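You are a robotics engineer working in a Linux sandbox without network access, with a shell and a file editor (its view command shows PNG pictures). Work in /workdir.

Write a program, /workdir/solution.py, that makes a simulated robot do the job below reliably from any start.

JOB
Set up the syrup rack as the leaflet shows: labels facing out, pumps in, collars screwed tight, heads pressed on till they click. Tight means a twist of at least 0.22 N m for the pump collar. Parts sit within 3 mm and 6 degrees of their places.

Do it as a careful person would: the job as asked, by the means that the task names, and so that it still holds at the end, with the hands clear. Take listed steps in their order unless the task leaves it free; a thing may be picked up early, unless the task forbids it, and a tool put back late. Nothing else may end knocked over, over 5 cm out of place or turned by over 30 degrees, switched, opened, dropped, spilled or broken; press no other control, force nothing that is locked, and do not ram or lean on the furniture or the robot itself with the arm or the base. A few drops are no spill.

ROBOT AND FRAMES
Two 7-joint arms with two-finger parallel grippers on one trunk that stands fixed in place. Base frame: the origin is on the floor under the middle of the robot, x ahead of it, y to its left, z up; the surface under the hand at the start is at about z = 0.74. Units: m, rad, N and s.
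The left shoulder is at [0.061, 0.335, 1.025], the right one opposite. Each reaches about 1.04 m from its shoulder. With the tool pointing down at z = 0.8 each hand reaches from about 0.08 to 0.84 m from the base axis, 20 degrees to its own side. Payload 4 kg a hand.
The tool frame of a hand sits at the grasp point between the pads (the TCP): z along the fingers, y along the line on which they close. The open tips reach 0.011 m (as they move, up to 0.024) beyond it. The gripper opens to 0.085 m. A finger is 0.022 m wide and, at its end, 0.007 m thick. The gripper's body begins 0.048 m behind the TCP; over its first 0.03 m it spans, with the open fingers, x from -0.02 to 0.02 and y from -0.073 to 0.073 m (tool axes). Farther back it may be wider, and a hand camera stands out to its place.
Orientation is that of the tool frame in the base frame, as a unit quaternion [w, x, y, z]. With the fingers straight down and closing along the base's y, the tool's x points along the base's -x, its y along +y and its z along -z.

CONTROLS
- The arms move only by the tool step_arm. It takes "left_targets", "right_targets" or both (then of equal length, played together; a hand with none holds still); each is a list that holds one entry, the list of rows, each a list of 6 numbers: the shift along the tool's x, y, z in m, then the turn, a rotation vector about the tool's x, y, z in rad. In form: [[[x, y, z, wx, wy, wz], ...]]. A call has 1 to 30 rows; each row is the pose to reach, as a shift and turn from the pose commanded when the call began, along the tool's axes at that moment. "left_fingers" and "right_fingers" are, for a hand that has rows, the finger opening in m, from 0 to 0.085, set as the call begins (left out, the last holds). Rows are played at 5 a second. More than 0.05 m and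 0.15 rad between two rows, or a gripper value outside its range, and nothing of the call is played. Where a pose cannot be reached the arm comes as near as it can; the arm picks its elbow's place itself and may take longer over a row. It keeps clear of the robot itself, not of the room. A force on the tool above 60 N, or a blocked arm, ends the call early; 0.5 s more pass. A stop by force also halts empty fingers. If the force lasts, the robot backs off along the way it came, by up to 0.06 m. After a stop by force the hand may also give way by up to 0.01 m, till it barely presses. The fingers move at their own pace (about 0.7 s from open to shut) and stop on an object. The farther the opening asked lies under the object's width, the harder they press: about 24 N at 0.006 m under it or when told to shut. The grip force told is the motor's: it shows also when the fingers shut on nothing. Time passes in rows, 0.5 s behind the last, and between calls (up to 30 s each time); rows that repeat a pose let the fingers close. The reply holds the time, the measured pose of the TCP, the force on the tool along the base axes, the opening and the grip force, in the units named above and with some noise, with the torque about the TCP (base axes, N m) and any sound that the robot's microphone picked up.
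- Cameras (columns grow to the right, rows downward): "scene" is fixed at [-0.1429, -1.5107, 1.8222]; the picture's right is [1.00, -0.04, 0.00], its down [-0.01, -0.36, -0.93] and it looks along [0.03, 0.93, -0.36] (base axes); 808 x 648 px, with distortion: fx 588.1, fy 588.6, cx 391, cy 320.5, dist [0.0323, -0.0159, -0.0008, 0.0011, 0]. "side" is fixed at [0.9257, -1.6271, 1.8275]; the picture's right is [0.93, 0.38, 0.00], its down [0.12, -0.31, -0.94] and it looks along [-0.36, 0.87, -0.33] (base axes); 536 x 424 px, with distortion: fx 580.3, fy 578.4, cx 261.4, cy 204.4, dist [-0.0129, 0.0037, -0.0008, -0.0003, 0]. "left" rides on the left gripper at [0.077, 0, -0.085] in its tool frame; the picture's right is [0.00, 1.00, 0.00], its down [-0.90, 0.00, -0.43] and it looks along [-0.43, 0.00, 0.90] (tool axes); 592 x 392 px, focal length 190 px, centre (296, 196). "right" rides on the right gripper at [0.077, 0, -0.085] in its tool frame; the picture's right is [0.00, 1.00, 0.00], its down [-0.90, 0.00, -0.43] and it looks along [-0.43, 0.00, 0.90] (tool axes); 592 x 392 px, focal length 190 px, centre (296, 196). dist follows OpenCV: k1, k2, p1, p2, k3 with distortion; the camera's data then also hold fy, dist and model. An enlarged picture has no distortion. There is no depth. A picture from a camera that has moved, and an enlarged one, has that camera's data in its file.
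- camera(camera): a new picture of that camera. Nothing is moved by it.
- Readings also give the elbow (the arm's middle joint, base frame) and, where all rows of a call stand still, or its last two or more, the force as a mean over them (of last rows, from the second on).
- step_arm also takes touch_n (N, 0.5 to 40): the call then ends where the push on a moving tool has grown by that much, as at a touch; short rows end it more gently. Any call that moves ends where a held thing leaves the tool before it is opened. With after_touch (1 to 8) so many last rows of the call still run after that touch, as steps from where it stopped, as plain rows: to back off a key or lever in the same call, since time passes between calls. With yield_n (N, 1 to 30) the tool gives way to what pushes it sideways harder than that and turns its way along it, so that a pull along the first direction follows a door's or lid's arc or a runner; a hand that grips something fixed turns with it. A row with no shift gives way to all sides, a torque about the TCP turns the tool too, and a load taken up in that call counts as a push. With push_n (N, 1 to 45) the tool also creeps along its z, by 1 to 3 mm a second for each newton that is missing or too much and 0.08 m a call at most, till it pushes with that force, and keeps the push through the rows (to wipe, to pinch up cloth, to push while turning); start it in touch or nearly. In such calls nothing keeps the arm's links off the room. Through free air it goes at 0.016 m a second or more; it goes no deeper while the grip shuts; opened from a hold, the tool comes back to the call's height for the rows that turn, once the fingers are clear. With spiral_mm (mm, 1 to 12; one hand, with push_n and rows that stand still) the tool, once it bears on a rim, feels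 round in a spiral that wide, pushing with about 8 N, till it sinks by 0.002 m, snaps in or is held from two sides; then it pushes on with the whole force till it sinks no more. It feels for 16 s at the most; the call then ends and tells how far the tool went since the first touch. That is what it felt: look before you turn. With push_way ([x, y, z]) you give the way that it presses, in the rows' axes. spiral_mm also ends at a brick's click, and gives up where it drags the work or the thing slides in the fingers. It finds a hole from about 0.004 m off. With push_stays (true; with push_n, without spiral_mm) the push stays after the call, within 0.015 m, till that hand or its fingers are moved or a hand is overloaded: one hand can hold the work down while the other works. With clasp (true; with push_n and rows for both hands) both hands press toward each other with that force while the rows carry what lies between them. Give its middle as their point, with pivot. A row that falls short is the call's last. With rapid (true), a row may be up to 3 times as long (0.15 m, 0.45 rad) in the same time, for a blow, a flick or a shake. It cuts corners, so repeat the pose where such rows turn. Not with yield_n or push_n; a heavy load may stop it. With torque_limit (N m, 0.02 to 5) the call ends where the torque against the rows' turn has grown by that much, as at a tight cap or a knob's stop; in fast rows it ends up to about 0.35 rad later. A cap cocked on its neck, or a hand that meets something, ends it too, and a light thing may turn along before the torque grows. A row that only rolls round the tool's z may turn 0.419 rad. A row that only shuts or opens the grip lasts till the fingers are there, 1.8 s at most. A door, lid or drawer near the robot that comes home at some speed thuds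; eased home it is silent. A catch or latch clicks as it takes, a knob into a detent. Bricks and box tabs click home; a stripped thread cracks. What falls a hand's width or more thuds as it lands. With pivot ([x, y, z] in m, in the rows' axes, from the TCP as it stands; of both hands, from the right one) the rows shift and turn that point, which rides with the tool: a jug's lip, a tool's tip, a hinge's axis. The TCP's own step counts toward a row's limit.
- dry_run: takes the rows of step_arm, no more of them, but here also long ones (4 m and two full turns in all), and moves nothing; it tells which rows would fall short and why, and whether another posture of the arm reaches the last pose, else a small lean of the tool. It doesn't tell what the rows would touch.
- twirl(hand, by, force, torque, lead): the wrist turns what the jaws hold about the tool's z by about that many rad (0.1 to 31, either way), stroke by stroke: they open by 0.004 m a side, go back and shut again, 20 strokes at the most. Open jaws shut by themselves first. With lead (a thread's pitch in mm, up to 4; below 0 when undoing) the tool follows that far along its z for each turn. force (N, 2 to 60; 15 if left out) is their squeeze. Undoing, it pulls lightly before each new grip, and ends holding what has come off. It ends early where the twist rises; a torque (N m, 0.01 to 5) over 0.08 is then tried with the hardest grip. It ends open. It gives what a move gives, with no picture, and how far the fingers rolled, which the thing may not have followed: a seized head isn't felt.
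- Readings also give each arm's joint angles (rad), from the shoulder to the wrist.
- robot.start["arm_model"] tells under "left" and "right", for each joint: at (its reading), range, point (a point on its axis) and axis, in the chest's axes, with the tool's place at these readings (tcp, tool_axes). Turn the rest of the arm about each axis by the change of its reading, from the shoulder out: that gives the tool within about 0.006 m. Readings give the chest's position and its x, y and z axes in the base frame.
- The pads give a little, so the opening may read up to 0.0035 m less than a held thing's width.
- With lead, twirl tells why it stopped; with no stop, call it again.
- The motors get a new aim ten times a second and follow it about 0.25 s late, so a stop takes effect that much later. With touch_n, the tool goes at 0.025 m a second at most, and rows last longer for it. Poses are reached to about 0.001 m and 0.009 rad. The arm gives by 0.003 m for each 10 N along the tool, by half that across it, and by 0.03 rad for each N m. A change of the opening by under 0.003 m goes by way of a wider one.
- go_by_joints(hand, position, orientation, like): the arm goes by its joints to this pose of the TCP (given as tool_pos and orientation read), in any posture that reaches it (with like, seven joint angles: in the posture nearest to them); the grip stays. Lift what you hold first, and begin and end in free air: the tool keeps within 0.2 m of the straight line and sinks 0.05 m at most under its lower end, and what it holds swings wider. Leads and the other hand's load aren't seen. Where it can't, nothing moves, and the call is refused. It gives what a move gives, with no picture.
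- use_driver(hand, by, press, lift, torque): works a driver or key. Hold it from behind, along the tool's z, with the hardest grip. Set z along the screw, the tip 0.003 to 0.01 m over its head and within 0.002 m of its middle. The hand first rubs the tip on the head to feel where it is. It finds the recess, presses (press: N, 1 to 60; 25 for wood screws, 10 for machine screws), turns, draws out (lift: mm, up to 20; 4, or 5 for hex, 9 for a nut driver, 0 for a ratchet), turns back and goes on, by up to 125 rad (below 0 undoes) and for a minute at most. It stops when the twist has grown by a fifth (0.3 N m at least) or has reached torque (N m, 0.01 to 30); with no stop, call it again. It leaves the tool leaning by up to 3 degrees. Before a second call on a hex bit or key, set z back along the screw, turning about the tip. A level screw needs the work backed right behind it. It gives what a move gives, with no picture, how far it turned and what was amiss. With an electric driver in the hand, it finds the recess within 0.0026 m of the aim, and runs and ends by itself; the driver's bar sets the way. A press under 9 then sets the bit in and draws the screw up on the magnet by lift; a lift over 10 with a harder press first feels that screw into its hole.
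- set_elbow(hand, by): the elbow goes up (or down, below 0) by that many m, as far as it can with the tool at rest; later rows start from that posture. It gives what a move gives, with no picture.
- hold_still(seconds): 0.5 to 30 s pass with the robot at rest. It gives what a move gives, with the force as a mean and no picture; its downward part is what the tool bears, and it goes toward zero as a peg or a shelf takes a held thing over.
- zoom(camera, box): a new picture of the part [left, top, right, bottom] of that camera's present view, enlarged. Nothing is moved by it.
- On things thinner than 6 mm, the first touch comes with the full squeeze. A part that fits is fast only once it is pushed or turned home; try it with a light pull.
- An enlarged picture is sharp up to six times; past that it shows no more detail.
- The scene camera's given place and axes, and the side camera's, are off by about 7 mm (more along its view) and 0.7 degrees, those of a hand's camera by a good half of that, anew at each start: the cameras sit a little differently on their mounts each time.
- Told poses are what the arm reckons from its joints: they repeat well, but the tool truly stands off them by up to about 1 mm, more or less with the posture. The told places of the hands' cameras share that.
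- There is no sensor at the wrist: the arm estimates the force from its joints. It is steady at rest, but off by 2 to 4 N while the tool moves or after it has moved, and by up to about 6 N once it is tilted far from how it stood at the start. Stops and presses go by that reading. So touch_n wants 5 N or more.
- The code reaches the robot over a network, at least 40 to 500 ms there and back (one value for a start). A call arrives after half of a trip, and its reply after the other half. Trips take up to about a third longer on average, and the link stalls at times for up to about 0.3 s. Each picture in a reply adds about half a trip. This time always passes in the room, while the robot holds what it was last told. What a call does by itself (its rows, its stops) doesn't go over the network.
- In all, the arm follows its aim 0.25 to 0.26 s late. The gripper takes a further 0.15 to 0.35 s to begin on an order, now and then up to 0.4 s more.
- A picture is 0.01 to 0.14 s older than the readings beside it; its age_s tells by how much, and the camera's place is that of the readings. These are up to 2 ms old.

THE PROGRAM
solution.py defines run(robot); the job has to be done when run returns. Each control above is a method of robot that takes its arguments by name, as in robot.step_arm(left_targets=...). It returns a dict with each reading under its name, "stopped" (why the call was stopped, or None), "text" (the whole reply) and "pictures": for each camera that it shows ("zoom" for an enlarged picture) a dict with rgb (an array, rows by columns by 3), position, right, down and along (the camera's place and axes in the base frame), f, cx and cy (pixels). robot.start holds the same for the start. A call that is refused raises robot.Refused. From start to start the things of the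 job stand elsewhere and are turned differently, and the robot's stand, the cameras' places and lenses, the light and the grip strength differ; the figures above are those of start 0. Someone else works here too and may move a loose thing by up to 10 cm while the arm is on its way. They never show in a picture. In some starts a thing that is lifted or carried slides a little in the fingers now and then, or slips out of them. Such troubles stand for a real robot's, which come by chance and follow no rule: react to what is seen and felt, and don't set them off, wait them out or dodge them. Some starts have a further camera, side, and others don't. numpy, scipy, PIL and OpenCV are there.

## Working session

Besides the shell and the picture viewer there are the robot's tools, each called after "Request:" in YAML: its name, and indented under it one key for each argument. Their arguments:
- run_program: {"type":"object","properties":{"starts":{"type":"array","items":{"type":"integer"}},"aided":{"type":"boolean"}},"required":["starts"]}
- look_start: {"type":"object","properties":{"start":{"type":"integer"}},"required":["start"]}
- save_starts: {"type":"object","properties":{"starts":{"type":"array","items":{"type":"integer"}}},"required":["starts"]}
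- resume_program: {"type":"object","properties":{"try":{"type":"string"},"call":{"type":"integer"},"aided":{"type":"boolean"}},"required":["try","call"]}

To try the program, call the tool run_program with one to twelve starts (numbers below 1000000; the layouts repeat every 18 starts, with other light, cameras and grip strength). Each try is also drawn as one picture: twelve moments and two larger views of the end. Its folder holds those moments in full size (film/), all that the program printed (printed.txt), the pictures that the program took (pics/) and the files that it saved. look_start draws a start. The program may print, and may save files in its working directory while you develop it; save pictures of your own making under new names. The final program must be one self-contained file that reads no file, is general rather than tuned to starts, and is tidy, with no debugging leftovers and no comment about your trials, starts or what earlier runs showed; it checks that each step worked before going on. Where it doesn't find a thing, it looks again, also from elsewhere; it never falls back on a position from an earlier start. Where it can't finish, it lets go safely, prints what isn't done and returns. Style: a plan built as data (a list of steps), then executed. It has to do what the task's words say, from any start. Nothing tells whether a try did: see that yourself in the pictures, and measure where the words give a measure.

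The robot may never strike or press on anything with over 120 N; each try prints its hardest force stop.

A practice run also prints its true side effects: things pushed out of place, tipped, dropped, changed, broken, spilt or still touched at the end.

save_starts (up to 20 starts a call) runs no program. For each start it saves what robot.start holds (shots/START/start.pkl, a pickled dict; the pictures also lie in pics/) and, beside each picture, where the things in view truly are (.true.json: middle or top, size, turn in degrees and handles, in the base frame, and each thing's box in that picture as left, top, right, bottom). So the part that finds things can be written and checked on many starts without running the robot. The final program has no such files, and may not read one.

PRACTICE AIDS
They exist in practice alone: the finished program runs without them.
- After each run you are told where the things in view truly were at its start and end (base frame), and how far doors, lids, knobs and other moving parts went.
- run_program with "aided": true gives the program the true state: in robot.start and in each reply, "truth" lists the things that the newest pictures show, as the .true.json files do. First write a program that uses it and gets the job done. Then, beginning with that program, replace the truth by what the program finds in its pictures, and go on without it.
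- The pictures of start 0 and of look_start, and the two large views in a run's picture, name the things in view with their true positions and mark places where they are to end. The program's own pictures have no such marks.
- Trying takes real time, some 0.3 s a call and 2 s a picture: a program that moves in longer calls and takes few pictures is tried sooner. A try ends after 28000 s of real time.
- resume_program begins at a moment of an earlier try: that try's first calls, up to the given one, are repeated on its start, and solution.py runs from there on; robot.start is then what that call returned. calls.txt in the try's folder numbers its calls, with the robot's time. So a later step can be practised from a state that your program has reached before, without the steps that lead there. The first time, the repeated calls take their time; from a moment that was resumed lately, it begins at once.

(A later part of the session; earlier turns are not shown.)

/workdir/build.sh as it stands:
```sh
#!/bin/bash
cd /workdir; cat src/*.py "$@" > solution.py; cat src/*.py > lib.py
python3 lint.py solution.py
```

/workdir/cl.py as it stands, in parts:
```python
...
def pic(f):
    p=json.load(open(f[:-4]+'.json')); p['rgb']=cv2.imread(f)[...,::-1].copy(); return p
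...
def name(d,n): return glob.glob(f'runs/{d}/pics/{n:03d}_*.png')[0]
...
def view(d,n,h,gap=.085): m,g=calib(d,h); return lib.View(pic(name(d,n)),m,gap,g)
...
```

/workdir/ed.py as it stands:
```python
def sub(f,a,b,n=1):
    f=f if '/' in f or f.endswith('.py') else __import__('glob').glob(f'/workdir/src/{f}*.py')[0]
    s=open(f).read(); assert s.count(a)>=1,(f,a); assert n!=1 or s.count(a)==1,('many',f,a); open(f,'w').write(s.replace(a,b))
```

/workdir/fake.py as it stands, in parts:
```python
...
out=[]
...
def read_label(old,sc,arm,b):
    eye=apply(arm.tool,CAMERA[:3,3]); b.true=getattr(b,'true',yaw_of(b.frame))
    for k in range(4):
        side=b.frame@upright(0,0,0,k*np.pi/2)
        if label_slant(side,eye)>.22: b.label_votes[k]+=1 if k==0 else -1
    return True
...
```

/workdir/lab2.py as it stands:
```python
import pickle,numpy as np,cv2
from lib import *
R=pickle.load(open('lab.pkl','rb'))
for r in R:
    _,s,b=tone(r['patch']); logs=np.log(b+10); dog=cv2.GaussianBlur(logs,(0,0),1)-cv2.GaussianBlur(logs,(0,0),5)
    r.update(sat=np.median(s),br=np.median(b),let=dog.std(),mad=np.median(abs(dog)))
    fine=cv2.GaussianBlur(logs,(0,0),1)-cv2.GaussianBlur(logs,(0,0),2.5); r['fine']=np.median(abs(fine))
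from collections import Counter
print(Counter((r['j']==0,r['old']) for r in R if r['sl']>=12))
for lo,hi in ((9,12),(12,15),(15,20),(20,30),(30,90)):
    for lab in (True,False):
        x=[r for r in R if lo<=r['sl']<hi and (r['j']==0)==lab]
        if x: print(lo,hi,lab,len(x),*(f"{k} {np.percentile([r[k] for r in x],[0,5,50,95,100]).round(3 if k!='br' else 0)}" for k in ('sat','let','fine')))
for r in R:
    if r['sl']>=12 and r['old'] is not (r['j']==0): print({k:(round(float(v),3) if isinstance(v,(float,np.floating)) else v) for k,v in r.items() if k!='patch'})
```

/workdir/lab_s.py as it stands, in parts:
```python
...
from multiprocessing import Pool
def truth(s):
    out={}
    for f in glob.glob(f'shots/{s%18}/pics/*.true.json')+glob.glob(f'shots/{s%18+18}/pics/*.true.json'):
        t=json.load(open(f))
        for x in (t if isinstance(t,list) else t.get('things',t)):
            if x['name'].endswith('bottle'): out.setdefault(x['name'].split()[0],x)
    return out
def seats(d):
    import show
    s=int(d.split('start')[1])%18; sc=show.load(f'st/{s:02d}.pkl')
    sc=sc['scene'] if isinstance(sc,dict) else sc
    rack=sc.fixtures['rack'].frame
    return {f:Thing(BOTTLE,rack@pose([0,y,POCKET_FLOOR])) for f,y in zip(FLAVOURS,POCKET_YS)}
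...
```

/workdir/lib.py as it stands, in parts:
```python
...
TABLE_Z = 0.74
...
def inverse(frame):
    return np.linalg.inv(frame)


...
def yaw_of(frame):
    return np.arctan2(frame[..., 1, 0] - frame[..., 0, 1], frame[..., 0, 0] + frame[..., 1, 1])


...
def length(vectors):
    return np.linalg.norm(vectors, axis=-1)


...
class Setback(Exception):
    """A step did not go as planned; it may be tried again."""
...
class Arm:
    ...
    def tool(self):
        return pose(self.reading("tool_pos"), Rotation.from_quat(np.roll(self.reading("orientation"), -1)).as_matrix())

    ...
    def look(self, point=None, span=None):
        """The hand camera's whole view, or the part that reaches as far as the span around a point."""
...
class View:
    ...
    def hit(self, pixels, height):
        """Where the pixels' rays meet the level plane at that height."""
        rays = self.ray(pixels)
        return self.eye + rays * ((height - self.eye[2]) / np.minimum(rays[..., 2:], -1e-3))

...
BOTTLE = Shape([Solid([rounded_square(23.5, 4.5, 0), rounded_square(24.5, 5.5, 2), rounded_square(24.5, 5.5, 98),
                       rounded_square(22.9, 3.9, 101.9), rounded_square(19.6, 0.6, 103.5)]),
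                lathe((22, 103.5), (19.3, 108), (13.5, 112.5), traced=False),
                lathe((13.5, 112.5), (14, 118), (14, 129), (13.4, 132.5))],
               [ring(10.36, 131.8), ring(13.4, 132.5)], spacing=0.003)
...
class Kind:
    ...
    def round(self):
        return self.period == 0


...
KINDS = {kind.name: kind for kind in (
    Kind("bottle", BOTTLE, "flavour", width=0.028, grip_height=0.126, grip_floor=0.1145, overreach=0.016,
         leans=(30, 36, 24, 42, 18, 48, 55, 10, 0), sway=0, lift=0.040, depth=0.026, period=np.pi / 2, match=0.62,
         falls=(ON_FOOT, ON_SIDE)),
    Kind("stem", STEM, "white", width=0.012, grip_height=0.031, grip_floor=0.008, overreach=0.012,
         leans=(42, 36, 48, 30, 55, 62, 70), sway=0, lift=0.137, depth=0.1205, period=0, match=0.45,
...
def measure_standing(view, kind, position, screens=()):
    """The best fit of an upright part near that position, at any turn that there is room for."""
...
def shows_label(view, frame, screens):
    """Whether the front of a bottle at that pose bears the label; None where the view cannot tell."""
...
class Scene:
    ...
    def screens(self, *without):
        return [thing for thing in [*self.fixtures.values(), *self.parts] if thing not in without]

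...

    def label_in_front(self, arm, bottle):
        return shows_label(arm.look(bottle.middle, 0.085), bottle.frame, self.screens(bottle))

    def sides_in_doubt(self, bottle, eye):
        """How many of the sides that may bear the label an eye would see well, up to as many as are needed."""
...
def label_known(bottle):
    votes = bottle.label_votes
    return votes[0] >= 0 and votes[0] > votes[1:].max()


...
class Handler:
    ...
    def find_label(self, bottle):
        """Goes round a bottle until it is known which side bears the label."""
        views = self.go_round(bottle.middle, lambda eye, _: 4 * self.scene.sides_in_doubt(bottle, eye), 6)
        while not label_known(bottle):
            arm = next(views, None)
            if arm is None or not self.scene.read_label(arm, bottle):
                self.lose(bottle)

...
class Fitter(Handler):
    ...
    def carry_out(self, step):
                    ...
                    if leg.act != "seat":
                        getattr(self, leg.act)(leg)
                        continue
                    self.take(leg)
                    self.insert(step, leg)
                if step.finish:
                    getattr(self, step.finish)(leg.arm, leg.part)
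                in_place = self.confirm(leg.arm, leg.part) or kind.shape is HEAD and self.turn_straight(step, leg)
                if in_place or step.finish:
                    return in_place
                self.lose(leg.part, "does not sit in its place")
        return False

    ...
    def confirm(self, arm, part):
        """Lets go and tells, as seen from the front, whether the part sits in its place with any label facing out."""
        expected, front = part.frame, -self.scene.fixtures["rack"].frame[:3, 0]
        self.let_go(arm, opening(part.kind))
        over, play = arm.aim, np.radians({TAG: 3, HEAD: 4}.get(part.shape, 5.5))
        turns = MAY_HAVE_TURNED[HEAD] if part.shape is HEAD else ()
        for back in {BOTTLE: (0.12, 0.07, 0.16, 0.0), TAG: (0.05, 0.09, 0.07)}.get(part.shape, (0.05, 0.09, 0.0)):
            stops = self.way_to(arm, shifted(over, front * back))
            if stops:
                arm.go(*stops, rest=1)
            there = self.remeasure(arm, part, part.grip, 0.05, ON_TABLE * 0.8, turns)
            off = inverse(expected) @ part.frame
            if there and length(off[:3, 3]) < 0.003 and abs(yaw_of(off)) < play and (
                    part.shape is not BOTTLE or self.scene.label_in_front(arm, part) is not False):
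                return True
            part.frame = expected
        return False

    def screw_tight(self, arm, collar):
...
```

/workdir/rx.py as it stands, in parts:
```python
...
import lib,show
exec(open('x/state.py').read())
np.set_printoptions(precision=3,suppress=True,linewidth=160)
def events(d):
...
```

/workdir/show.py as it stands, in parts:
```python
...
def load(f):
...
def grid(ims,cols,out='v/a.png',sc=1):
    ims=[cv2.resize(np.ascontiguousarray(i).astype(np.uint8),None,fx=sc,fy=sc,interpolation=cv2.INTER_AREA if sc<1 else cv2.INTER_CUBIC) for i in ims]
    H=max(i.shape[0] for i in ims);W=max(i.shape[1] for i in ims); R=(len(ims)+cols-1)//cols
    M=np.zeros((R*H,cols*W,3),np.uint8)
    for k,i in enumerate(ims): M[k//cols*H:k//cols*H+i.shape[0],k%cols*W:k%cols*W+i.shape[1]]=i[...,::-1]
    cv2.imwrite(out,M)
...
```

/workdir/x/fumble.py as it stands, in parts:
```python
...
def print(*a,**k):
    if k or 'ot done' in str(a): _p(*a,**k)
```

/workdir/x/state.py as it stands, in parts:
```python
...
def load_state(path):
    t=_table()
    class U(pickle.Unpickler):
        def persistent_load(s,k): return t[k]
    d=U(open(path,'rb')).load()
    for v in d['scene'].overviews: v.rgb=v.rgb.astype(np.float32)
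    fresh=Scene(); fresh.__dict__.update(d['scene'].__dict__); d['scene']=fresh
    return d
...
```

```bash
cd /workdir; cat x/state.py | head -40; sed -n 30,70p fake.py
```

```text
import pickle,io,copy
def _table():
    t={k:v for k,v in globals().items() if isinstance(v,(Shape,type))}; t.update({'K_'+k:v for k,v in KINDS.items()}); return t
def dump_state(f,path,calls=0):
    names={id(v):k for k,v in _table().items()}
    class P(pickle.Pickler):
        def persistent_id(s,o): return names.get(id(o))
    sc=copy.copy(f.scene); sc.overviews=[]
    for v in f.scene.overviews:
        v=copy.copy(v); v.__dict__.pop('slopes',None); v.__dict__.pop('ground',None); v.rgb=v.rgb.round().astype(np.uint8); sc.overviews.append(v)
    P(open(path,'wb')).dump(dict(scene=sc,arms=[(a.mount,a.aim,a.joints) for a in f.rig.arms],calls=calls,gains=[a.gains for a in f.rig.arms],pictures={k:f.rig.robot.start['pictures'][k] for k in('left','right')}))
def load_state(path):
    t=_table()
    class U(pickle.Unpickler):
        def persistent_load(s,k): return t[k]
    d=U(open(path,'rb')).load()
    for v in d['scene'].overviews: v.rgb=v.rgb.astype(np.float32)
    fresh=Scene(); fresh.__dict__.update(d['scene'].__dict__); d['scene']=fresh
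    return d
def nm(t): return (t.flavour[:3]+'.' if t.flavour else '')+next((k.lower() for k,v in _table().items() if v is t.shape),'?')
def at(f): return '(%.4f %.4f %.4f y%.0f t%.1f)'%(*f[:3,3],np.degrees(yaw_of(f)),np.degrees(tilt_of(f)))
def leg_text(l):
    if not l: return 'None'
    h=lambda t:np.degrees(np.arctan2(t[1,0],t[0,0]))
    return '%s %s cost %.1f lean %.0f take %.0f put %.0f %s'%(nm(l.part),l.arm.name[0],l.cost,np.degrees(lean_of(l.hold)),h(l.part.frame@l.hold),h(l.target@l.hold),'' if l.act=='seat' else 'sway %.0f '%np.degrees(np.arcsin((l.part.frame@l.hold)[2,1]))+l.act.upper()+at(l.part.frame)+at(l.target))
            if not ok[0] and not k.get('rapid'): log('NOTKEPT',at(P[-1]),tr[0,-1].round(1))
            room=clearance(P,gripper_balls(s.r[h+'_finger_gap']),s.f.scene.obstacles(p)).min()
            if room<0: log('ROOM%.1f'%(room*1e3))
            s.put(a,tr[0,-1]); s.cmd[h]=P[-1]
        return dict(s.r)
out=[]
def log(*a):
    out.append(' '.join(map(str,a)))
def hook(cls,name,fn):
    old=getattr(cls,name); setattr(cls,name,lambda *a,**k:fn(old,*a,**k))
def read_label(old,sc,arm,b):
    eye=apply(arm.tool,CAMERA[:3,3]); b.true=getattr(b,'true',yaw_of(b.frame))
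    for k in range(4):
        side=b.frame@upright(0,0,0,k*np.pi/2)
        if label_slant(side,eye)>.22: b.label_votes[k]+=1 if k==0 else -1
    return True
def lower(old,f,goal,*a,**k): f.load.arm.go(goal,speed=.15,touch_n=8); return 0.
hook(Scene,"astray",lambda *a:[]); hook(Scene,"label_in_front",lambda *a:True); hook(Arm,"look",lambda *a:None)
def take(old,f,leg,*a):
    if V or leg.cost>8 or leg.act!='seat': log(leg_text(leg))
    return old(f,leg,*a)
hook(Scene,'take_in',lambda *a:None); hook(Scene,'read_label',read_label); hook(Handler,'remeasure',lambda *a,**k:True); hook(Handler,'measure_load',lambda *a,**k:True)
hook(Handler,'lower',lower); hook(Handler,'approach',take); hook(Setback,'__init__',lambda old,s,*a:(log('SETBACK',*a),old(s,*a))[1]); looks_bare=lambda *a:True
exec(open('x/fakemore.py').read()) if os.path.exists('x/fakemore.py') else 0
def setup(f,path):
    st=load_state(path); r=f.rig.robot; f.scene=st['scene']; r.f=f; r.arms={a.name:a for a in f.rig.arms}; r.cmd={}
    for a,(m,aim,q) in zip(f.rig.arms,st['arms']): a.aim=r.cmd[a.name]=r.put(a,q)
    f.rig.reply=dict(r.r); return f
_print=print
if __name__=='__main__':
  print=lambda *a:log(*a) if 'Not done' in str(a) else 0
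  for path in [a for a in sys.argv[1:] if a[0]!='-']:
    r=Fake(); del out[:]; t=time.process_time(); Handler.get_bearings=lambda f:setup(f,path); run(r)
    _print('==',path,'t=%d calls=%d cpu=%d'%(r.t,r.n,time.process_time()-t)); seen=[]
    for o in out:
        if o not in seen: _print('  ',o,'x%d'%out.count(o) if out.count(o)>1 else ''); seen.append(o)
```

```bash
cd /workdir; python3 - <<'E'
s=open('/workdir/lab_s.py').read()
s=s.replace("sc=show.load(f'st/{s:02d}.pkl')","sc=load_state(f'st/{s:02d}.pkl')").replace("def truth","exec(open('x/state.py').read())\ndef truth")
open('/workdir/lab_s.py','w').write(s)
E
time OMP_NUM_THREADS=1 OPENBLAS_NUM_THREADS=1 python3 lab_s.py; sed 's/lab.pkl/lab_s.pkl/' lab2.py > lab3.py; python3 lab3.py | cut -c1-190 | head -40
```

```text
184
Counter({(True, True): 183, (True, False): 1})
12 15 True 4 sat [0.227 0.227 0.232 0.244 0.245] let [0.053 0.053 0.062 0.075 0.075] fine [0.025 0.025 0.025 0.032 0.033]
15 20 True 141 sat [0.168 0.208 0.239 0.26  0.482] let [0.011 0.048 0.072 0.118 0.135] fine [0.003 0.021 0.031 0.045 0.055]
20 30 True 39 sat [0.22  0.229 0.25  0.263 0.268] let [0.054 0.056 0.08  0.11  0.141] fine [0.022 0.024 0.034 0.042 0.053]
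{'d': '027_start182', 'n': 177, 'k': 'mint', 'j': 0, 'sl': 16.81, 'm': 0.814, 'dist': 0.256, 'old': False, 'sat': 0.482, 'br': 88.736, 'let': 0.011, 'mad': 0.008, 'fine': 0.003}
real	0m29.154s
user	0m49.421s
sys	0m1.413s
```

```bash
cd /workdir; cat > t.py <<'E'
from ed import sub
sub('60','''    def label_in_front(self, arm, bottle):
        return shows_label(arm.look(bottle.middle, 0.085), bottle.frame, self.screens(bottle))

''','')
sub('70','''        """Goes round a bottle until it is known which side bears the label."""
''','''        """Goes round a bottle until it is known which side bears the label, or no other view is left."""
''')
sub('70','''        while not label_known(bottle):
            arm = next(views, None)
            if arm is None or not self.scene.read_label(arm, bottle):
''','''        while not label_known(bottle) and (arm := next(views, None)):
            if not self.scene.read_label(arm, bottle):
''')
sub('80','''                if in_place or step.finish:
                    return in_place
''','''                if in_place and kind.shape is BOTTLE:
                    self.check_label(step, leg)
                if in_place or step.finish:
                    return in_place
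''')
sub('80','''whether the part sits in its place with any label facing out."""''','''whether the part sits in its place."""''')
sub('80','''            if there and length(off[:3, 3]) < 0.003 and abs(yaw_of(off)) < play and (
                    part.shape is not BOTTLE or self.scene.label_in_front(arm, part) is not False):
                return True
            part.frame = expected
        return False
''','''            if there and length(off[:3, 3]) < 0.003 and abs(yaw_of(off)) < play:
                return True
            part.frame = expected
        return False

    def check_label(self, step, leg):
        """Looks for a seated bottle's label afresh; unless it faces out, the bottle has to be set in again."""
        bottle, placed = leg.part, leg.part.frame
        bottle.label_votes = np.minimum(bottle.label_votes, 0)
        self.scene.read_label(leg.arm, bottle)
        self.find_label(bottle)
        if abs(yaw_of(inverse(placed) @ bottle.frame)) > np.pi / 4:
            del self.scene.seated[step.part, step.pocket]
            raise Setback("the label does not face out")
        bottle.frame = placed
''')
E
python3 t.py; sed -i 's/ hook(Scene,"label_in_front",lambda \*a:True);//' fake.py; ./build.sh; ls runs/027_start181/pics | grep png | sed -n 34,60p | tr '\n' ' '; python3 cl.py 027_start181 3 0.9 $(ls runs/027_start181/pics | grep png | awk -F_ '$1>=36 && $1<=66 {print $1+0}')
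```

```text
045_zoom.png 046_right.png 054_right.png 057_zoom.png 059_zoom.png 061_zoom.png 064_zoom.png 066_zoom.png 068_zoom.png 072_zoom.png 073_left.png 078_zoom.png 082_zoom.png 083_zoom.png 091_zoom.png 092_zoom.png 095_zoom.png 096_left.png 100_zoom.png 104_zoom.png 105_zoom.png 115_zoom.png 116_zoom.png 118_zoom.png 119_left.png 124_zoom.png 127_zoom.png 
```

View /workdir/v/a.png

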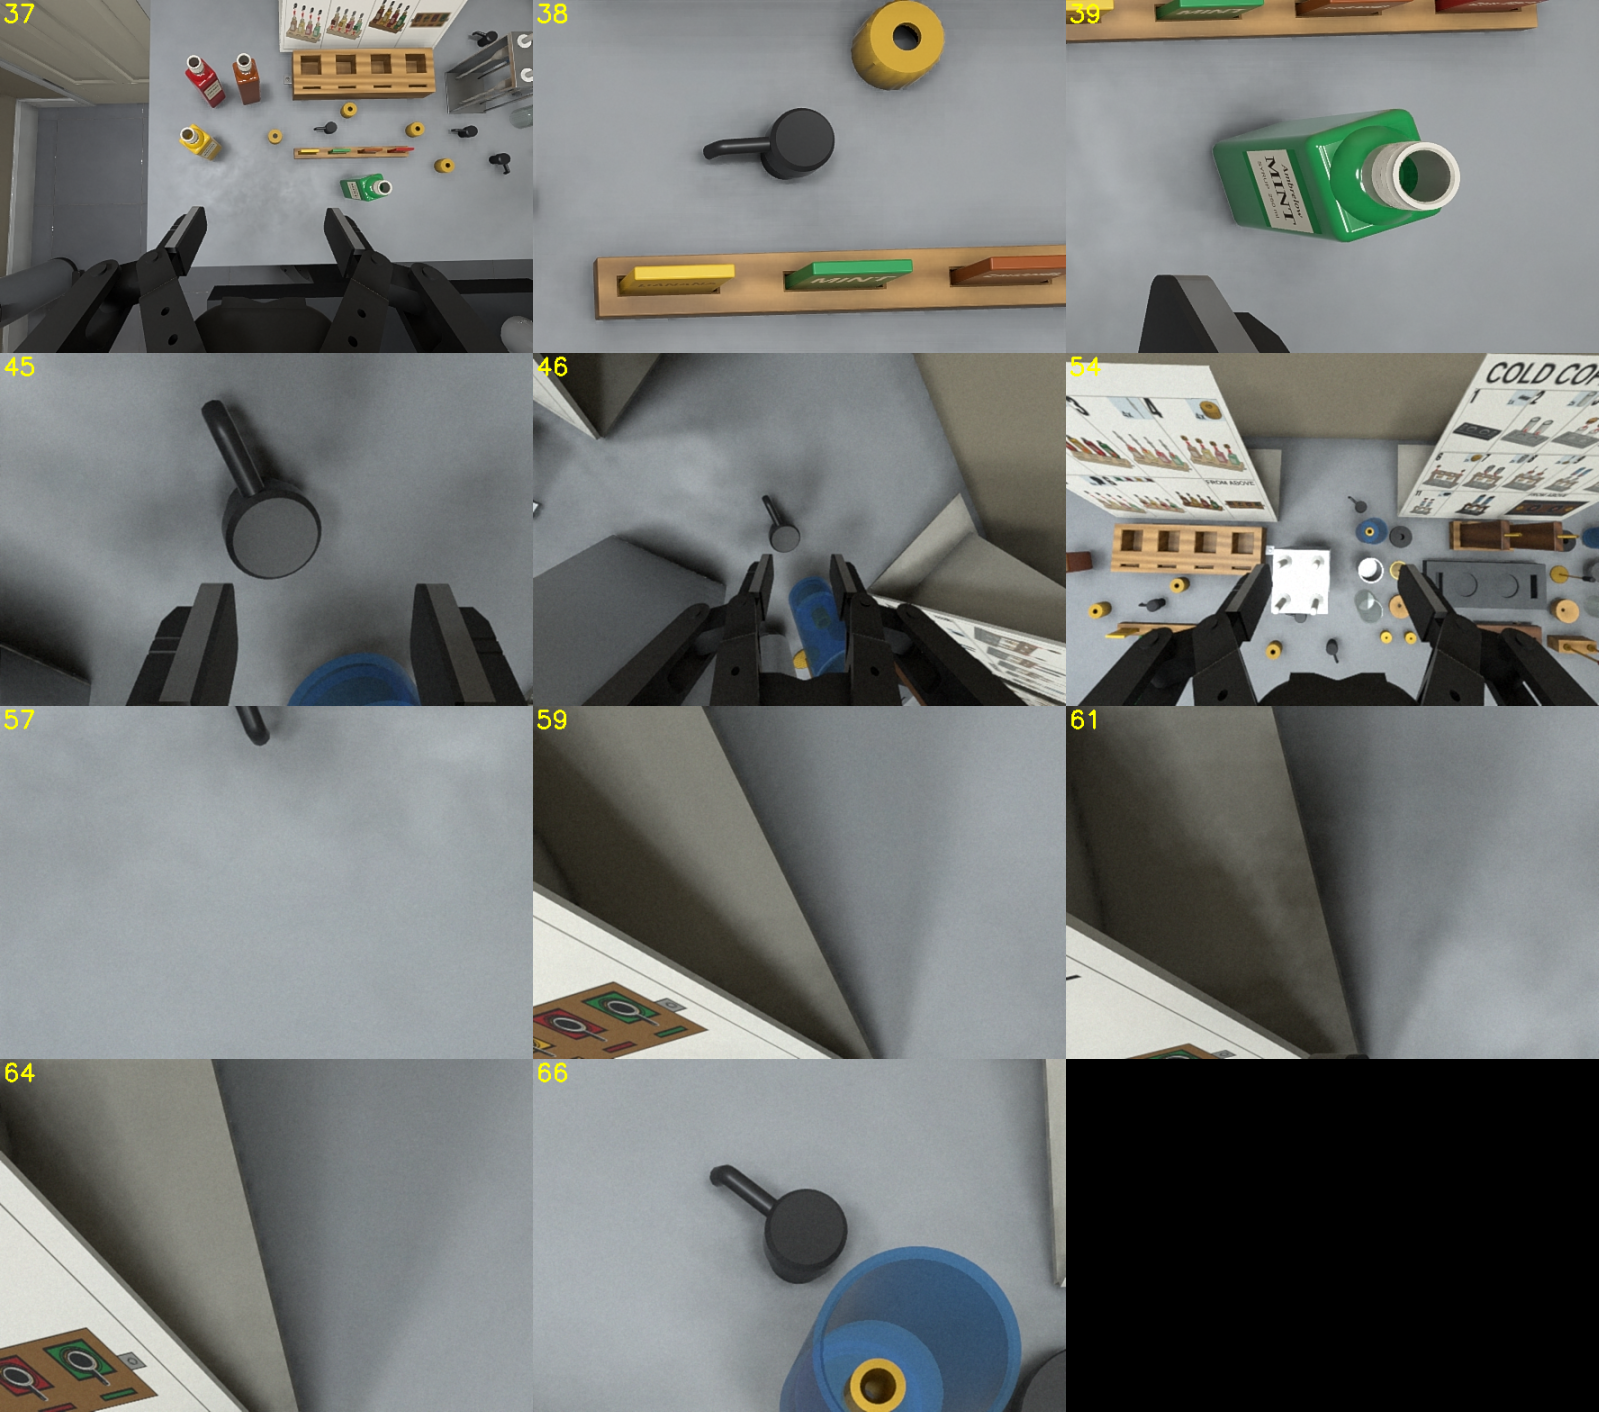

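```bash
cd /workdir; cat > t.py <<'E'
import cl,lib,numpy as np,cv2,show
from lib import *
d='027_start181'
for n,h,px in ((37,'left',(540,42)),(45,'right',(305,205)),(46,'right',(280,206)),(54,'right',(326,170)),(66,'right',(304,188)),(68,'right',(296,196))):
    v=cl.view(d,n,h,0.05 if n in(45,46) else .085); p=v.hit(np.array(px),TABLE_Z+0.024); p[2]=TABLE_Z
    fr,m=measure_standing(v,KINDS['head'],p); print(n,'tool',v.tool[:3,3].round(3),'eye',v.eye.round(3),fr[:3,3].round(3),np.degrees(yaw_of(fr)).round(),round(m,2))
v=cl.view(d,54,'right')
ims=[cv2.resize(cl.pic(cl.name(d,54))['rgb'][60:330,190:500],None,fx=2.6,fy=2.6,interpolation=cv2.INTER_CUBIC)]
ims.append(cv2.resize(cl.pic(cl.name(d,68))['rgb'],ims[0].shape[1::-1]))
show.grid(ims,2)
E
python3 t.py; cat src/35_parts.py | grep -n "NEIGHBOURS\|BACKDROP" -A3; cat src/45_fallen.py
```

```text
37 tool [0.425 0.309 1.08 ] eye [0.453 0.308 1.193] [ 0.83 -0.29  0.74] -106.0 0.5
45 tool [ 0.831 -0.302  0.827] eye [ 0.865 -0.236  0.906] [ 0.836 -0.304  0.74 ] -115.0 0.94
46 tool [ 0.831 -0.302  0.827] eye [ 0.865 -0.236  0.906] [ 0.836 -0.304  0.74 ] -116.0 0.94
54 tool [ 0.746 -0.304  1.08 ] eye [ 0.776 -0.302  1.185] [ 0.853 -0.371  0.74 ] -131.0 0.88
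66 tool [ 0.707 -0.327  0.94 ] eye [ 0.742 -0.326  1.043] [ 0.853 -0.37   0.74 ] -132.0 0.9
68 tool [ 0.779 -0.141  0.94 ] eye [ 0.815 -0.141  1.043] [ 0.852 -0.361  0.74 ] -149.0 0.38
40:BACKDROP = Shape([block(325, 0, 50, 1500, 0, 1500), block(200, 0, 75, 214, 0, 90), block(235, 0, 40, 214, 0, 200)])
41:NEIGHBOURS = Shape([block(10, -395, 115, 300, 0, 112), block(235, -505, 115, 300, 0, 300),
42-                    block(0, -615, 190, 300, 0, 230), block(-150, -460, 40, 300, 0, 25)])
43-ROOM_TO_LEAN = Shape([lathe((60, 0), (60, 78))])        # over a hole of the stand
44-


# ---------------------------------------------------------------------------- finding what has fallen

WOODEN, WOOD_HUE, NEAREST = (RACK, HOLDER), (31.5, 5), 0.25
LETTERING = np.stack(np.meshgrid([0.0], np.linspace(-0.016, 0.016, 50), np.linspace(0.025, 0.032, 8)), -1)[:, 0]


def open_ground(view, things):
    """The pixels that show the table or the wood on it, but for what has fallen there."""
    hidden = hand_silhouette(view) | silhouette(view, [thing for thing in things if thing.shape not in WOODEN], 0.003)
    return ~hidden & (length(view.ground - view.eye) < 0.7) & (view.ground[..., 0] > NEAREST)


def patches(view, kind, flavour, things):
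    """Masks of the patches of a part's colour that the known things do not explain, the largest first."""
    (hue, saturation, brightness), free, scale = tone(view.rgb), open_ground(view, things), view.scale
    if kind.colour in ("black", "white"):
        grey = view.rgb.mean(-1)
        around, weight = (cv2.blur(np.float32(layer), (int(0.13 * scale),) * 2) for layer in (grey * free, free))
        mask = grey * weight < 0.7 * around if kind.colour == "black" else grey * weight > 1.2 * around
        mask &= (saturation < 0.27) & free
    else:
        wanted = hue_of(kind, flavour)
        alike = [thing for thing in things if thing.kind and hue_of(thing.kind, thing.flavour) == wanted]
        wood = has_hue(hue, WOOD_HUE) & silhouette(view, [thing for thing in things if thing.shape in WOODEN], 0.003)
        mask = has_hue(hue, wanted) & (saturation > np.where(free, 0.2, 0.5)) & (brightness > 35)
        mask &= ~(wood | hand_silhouette(view) | silhouette(view, alike, 0.003))
    mask = cv2.morphologyEx(np.uint8(mask), cv2.MORPH_OPEN, np.ones((int(0.002 * scale) + 2,) * 2)) > 0
    count, labels = cv2.connectedComponents(cv2.dilate(np.uint8(mask), None, iterations=int(0.003 * scale)))
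    areas = np.bincount(labels[mask & free], minlength=count) / (kind.shape.radius * scale) ** 2
    masks = [(labels == label) & mask for label in np.argsort(-areas) if areas[label] > 0.05]
    return [mask for mask in masks if length(np.ptp(view.ground[mask], axis=0)) < 4.5 * kind.shape.radius]


def hue_of(kind, flavour):
    return HUES.get("banana" if kind.colour == "brass" else flavour)


def centre_of(mask):
    return np.argwhere(mask).mean(0)[::-1]


def place_of(view, mask, things):
    """Roughly where a patch lies: just over what its ray meets first."""
    points = view.hit(centre_of(mask), TABLE_Z + np.arange(0.06, 0.01, -0.005)[:, None])
    return points[max(np.cumprod(clearance(pose(points), np.array([[0, 0, 0, 0.007]]), things) > 0).sum() - 1, 0)]


def meeting_point(views, pixels):
    across = [np.eye(3) - np.outer(ray, ray) for ray in (unit(view.ray(pixel)) for view, pixel in zip(views, pixels))]
    return np.linalg.solve(sum(across), sum(part @ view.eye for part, view in zip(across, views)))


def cover(shape, frames, views, masks, free):
    """Moves each pose, as far as it is free to, until the shape and the masks cover each other."""
    rays = [unit(view.ray(np.random.default_rng(0).choice(np.argwhere(mask)[:, ::-1], 100)))
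            for view, mask in zip(views, masks)]
    for _ in range(16):
        placed, points, pulls = apply(frames, shape.filling[:150]), [], []
        for view, ray in zip(views, rays):
            nearness = unit(placed - view.eye) @ ray.T
            for point, way in ((placed, ray[nearness.argmax(2)]),
                               (np.take_along_axis(placed, nearness.argmax(1)[..., None], 1), ray)):
                points.append(point)
                pulls.append(1.8 * np.cross(way, np.cross(way, point - view.eye)))
        points, pulls = np.concatenate(points, 1), np.concatenate(pulls, 1)
        middles = points.mean(1)
        levers = points - middles[:, None]
        spin = np.cross(levers, pulls).sum(1) / np.square(levers).sum((1, 2))[:, None]
        frames = pose(middles + pulls.mean(1) * free[:3], turn(spin * free[3:])) @ pose(-middles) @ frames
    return frames


def lettering_up(view, frame):
    """A tag's pose, turned over if its lettering shows at the other end."""
    face = LETTERING + [0.003 * np.sign(apply(inverse(frame), view.eye)[0]), 0, 0]
    return max(frame, turned_about(frame, apply(frame, TAG.middle), np.pi * frame[:3, 0]),
               key=lambda option: abs(np.diff(sample(view.rgb, view.project(apply(option, face))), axis=0)).sum())


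def neck_up(views, frame, things):
    """A bottle's pose, turned end for end if its neck shows at the other end."""
    def shown(option):
        screens = [*things, Thing(Shape(BOTTLE.solids[:1]), option)]
        return sum((fit(NECK, option, [view], np.repeat([0.001, 0], 3), screens=screens)[1] - 0.35)
                   * len(outline(NECK, option, view, screens)[0]) for view in views)

    return max(frame, turned_about(frame, apply(frame, BOTTLE.solids[0].middle), np.pi * frame[:3, 0]), key=shown)


def measure_fallen(views, masks, kind, things):
    """The pose of a part that may lie any way, flat on the table unless it fits far better otherwise; or None."""
    shape, best, record = kind.shape, None, kind.match + 0.55
    middle = meeting_point(views, map(centre_of, masks))
    turns = pose(UP * TABLE_Z, turn(np.radians(np.arange(0, 360, 20))[:, None] * UP))
    rests = np.concatenate([turns @ resting(shape, down) for down in kind.falls])
    grounds = [open_ground(view, things) | mask for view, mask in zip(views, masks)]

    def sunk(frame):
        return max(TABLE_Z - apply(frame, shape.corners)[:, 2].min(), 0)

    def rated(frame, match=0.0):
        drawn = [silhouette(view, [Thing(shape, frame)]) & ground for view, ground in zip(views, grounds)]
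        overlap = np.mean([np.count_nonzero(a & b) / np.count_nonzero(a | b) for a, b in zip(drawn, masks)])
        return match + overlap - 0.5 * (match < kind.match) - 50 * max(sunk(frame) - 0.003, 0), frame

    for free in (np.array([1, 1, 0, 0, 0, 1]), np.ones(6)):
        guesses = shifted(rests, (middle - apply(rests, shape.filling.mean(0))) * free[:3])
        field = [rated(frame) for frame in cover(shape, guesses, views, masks, free)]
        for count, reach in ((40, 0.007), (12, 0.005), (4, 0.003)):
            spread = free * [0.5, 0.5, 0.5, 20, 20, 15] * reach
            field = [rated(*fit(shape, frame, views, spread, pose(middle), things, reach))
                     for _, frame in sorted(field, key=lambda entry: -entry[0])[:count]]
        score, frame = max(field, key=lambda entry: entry[0])
        if score > record:
            best, record = shifted(frame, UP * sunk(frame)), score + 0.12
    if best is not None and shape is BOTTLE and tilt_of(best) > 0.8:
        return neck_up(views, best, things)
    return lettering_up(views[-1], best) if best is not None and shape is TAG else best


def measure_in_hole(views, hole, things):
    """Pose and match of a stem in a hole of the stand: hanging in it, or caught on the rim and leaning over."""
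    hanging = fit(STEM, hole, views, np.array([0.0015, 0.0015, 0, 0, 0, 0]), hole, things)
    if hanging[1] > 0.7:
        return hanging
    spread = np.array([0.002, 0.002, 0.002, 0.06, 0.06, 0])
    guesses = [hole @ pose(UP * (0.021 * tilt - 0.0175), turn(way)) @ pose(-STEM.middle)
               for tilt in (0.25, 0.41, 0.57, 0.73) for way in ring(tilt, 0, int(36 * tilt))]
    frame, _ = best_of(fit(STEM, guess, views, spread, hole, things, 0.008) for guess in guesses)
    return best_of([hanging, fit(STEM, frame, views, spread / 2, hole, things)])
```

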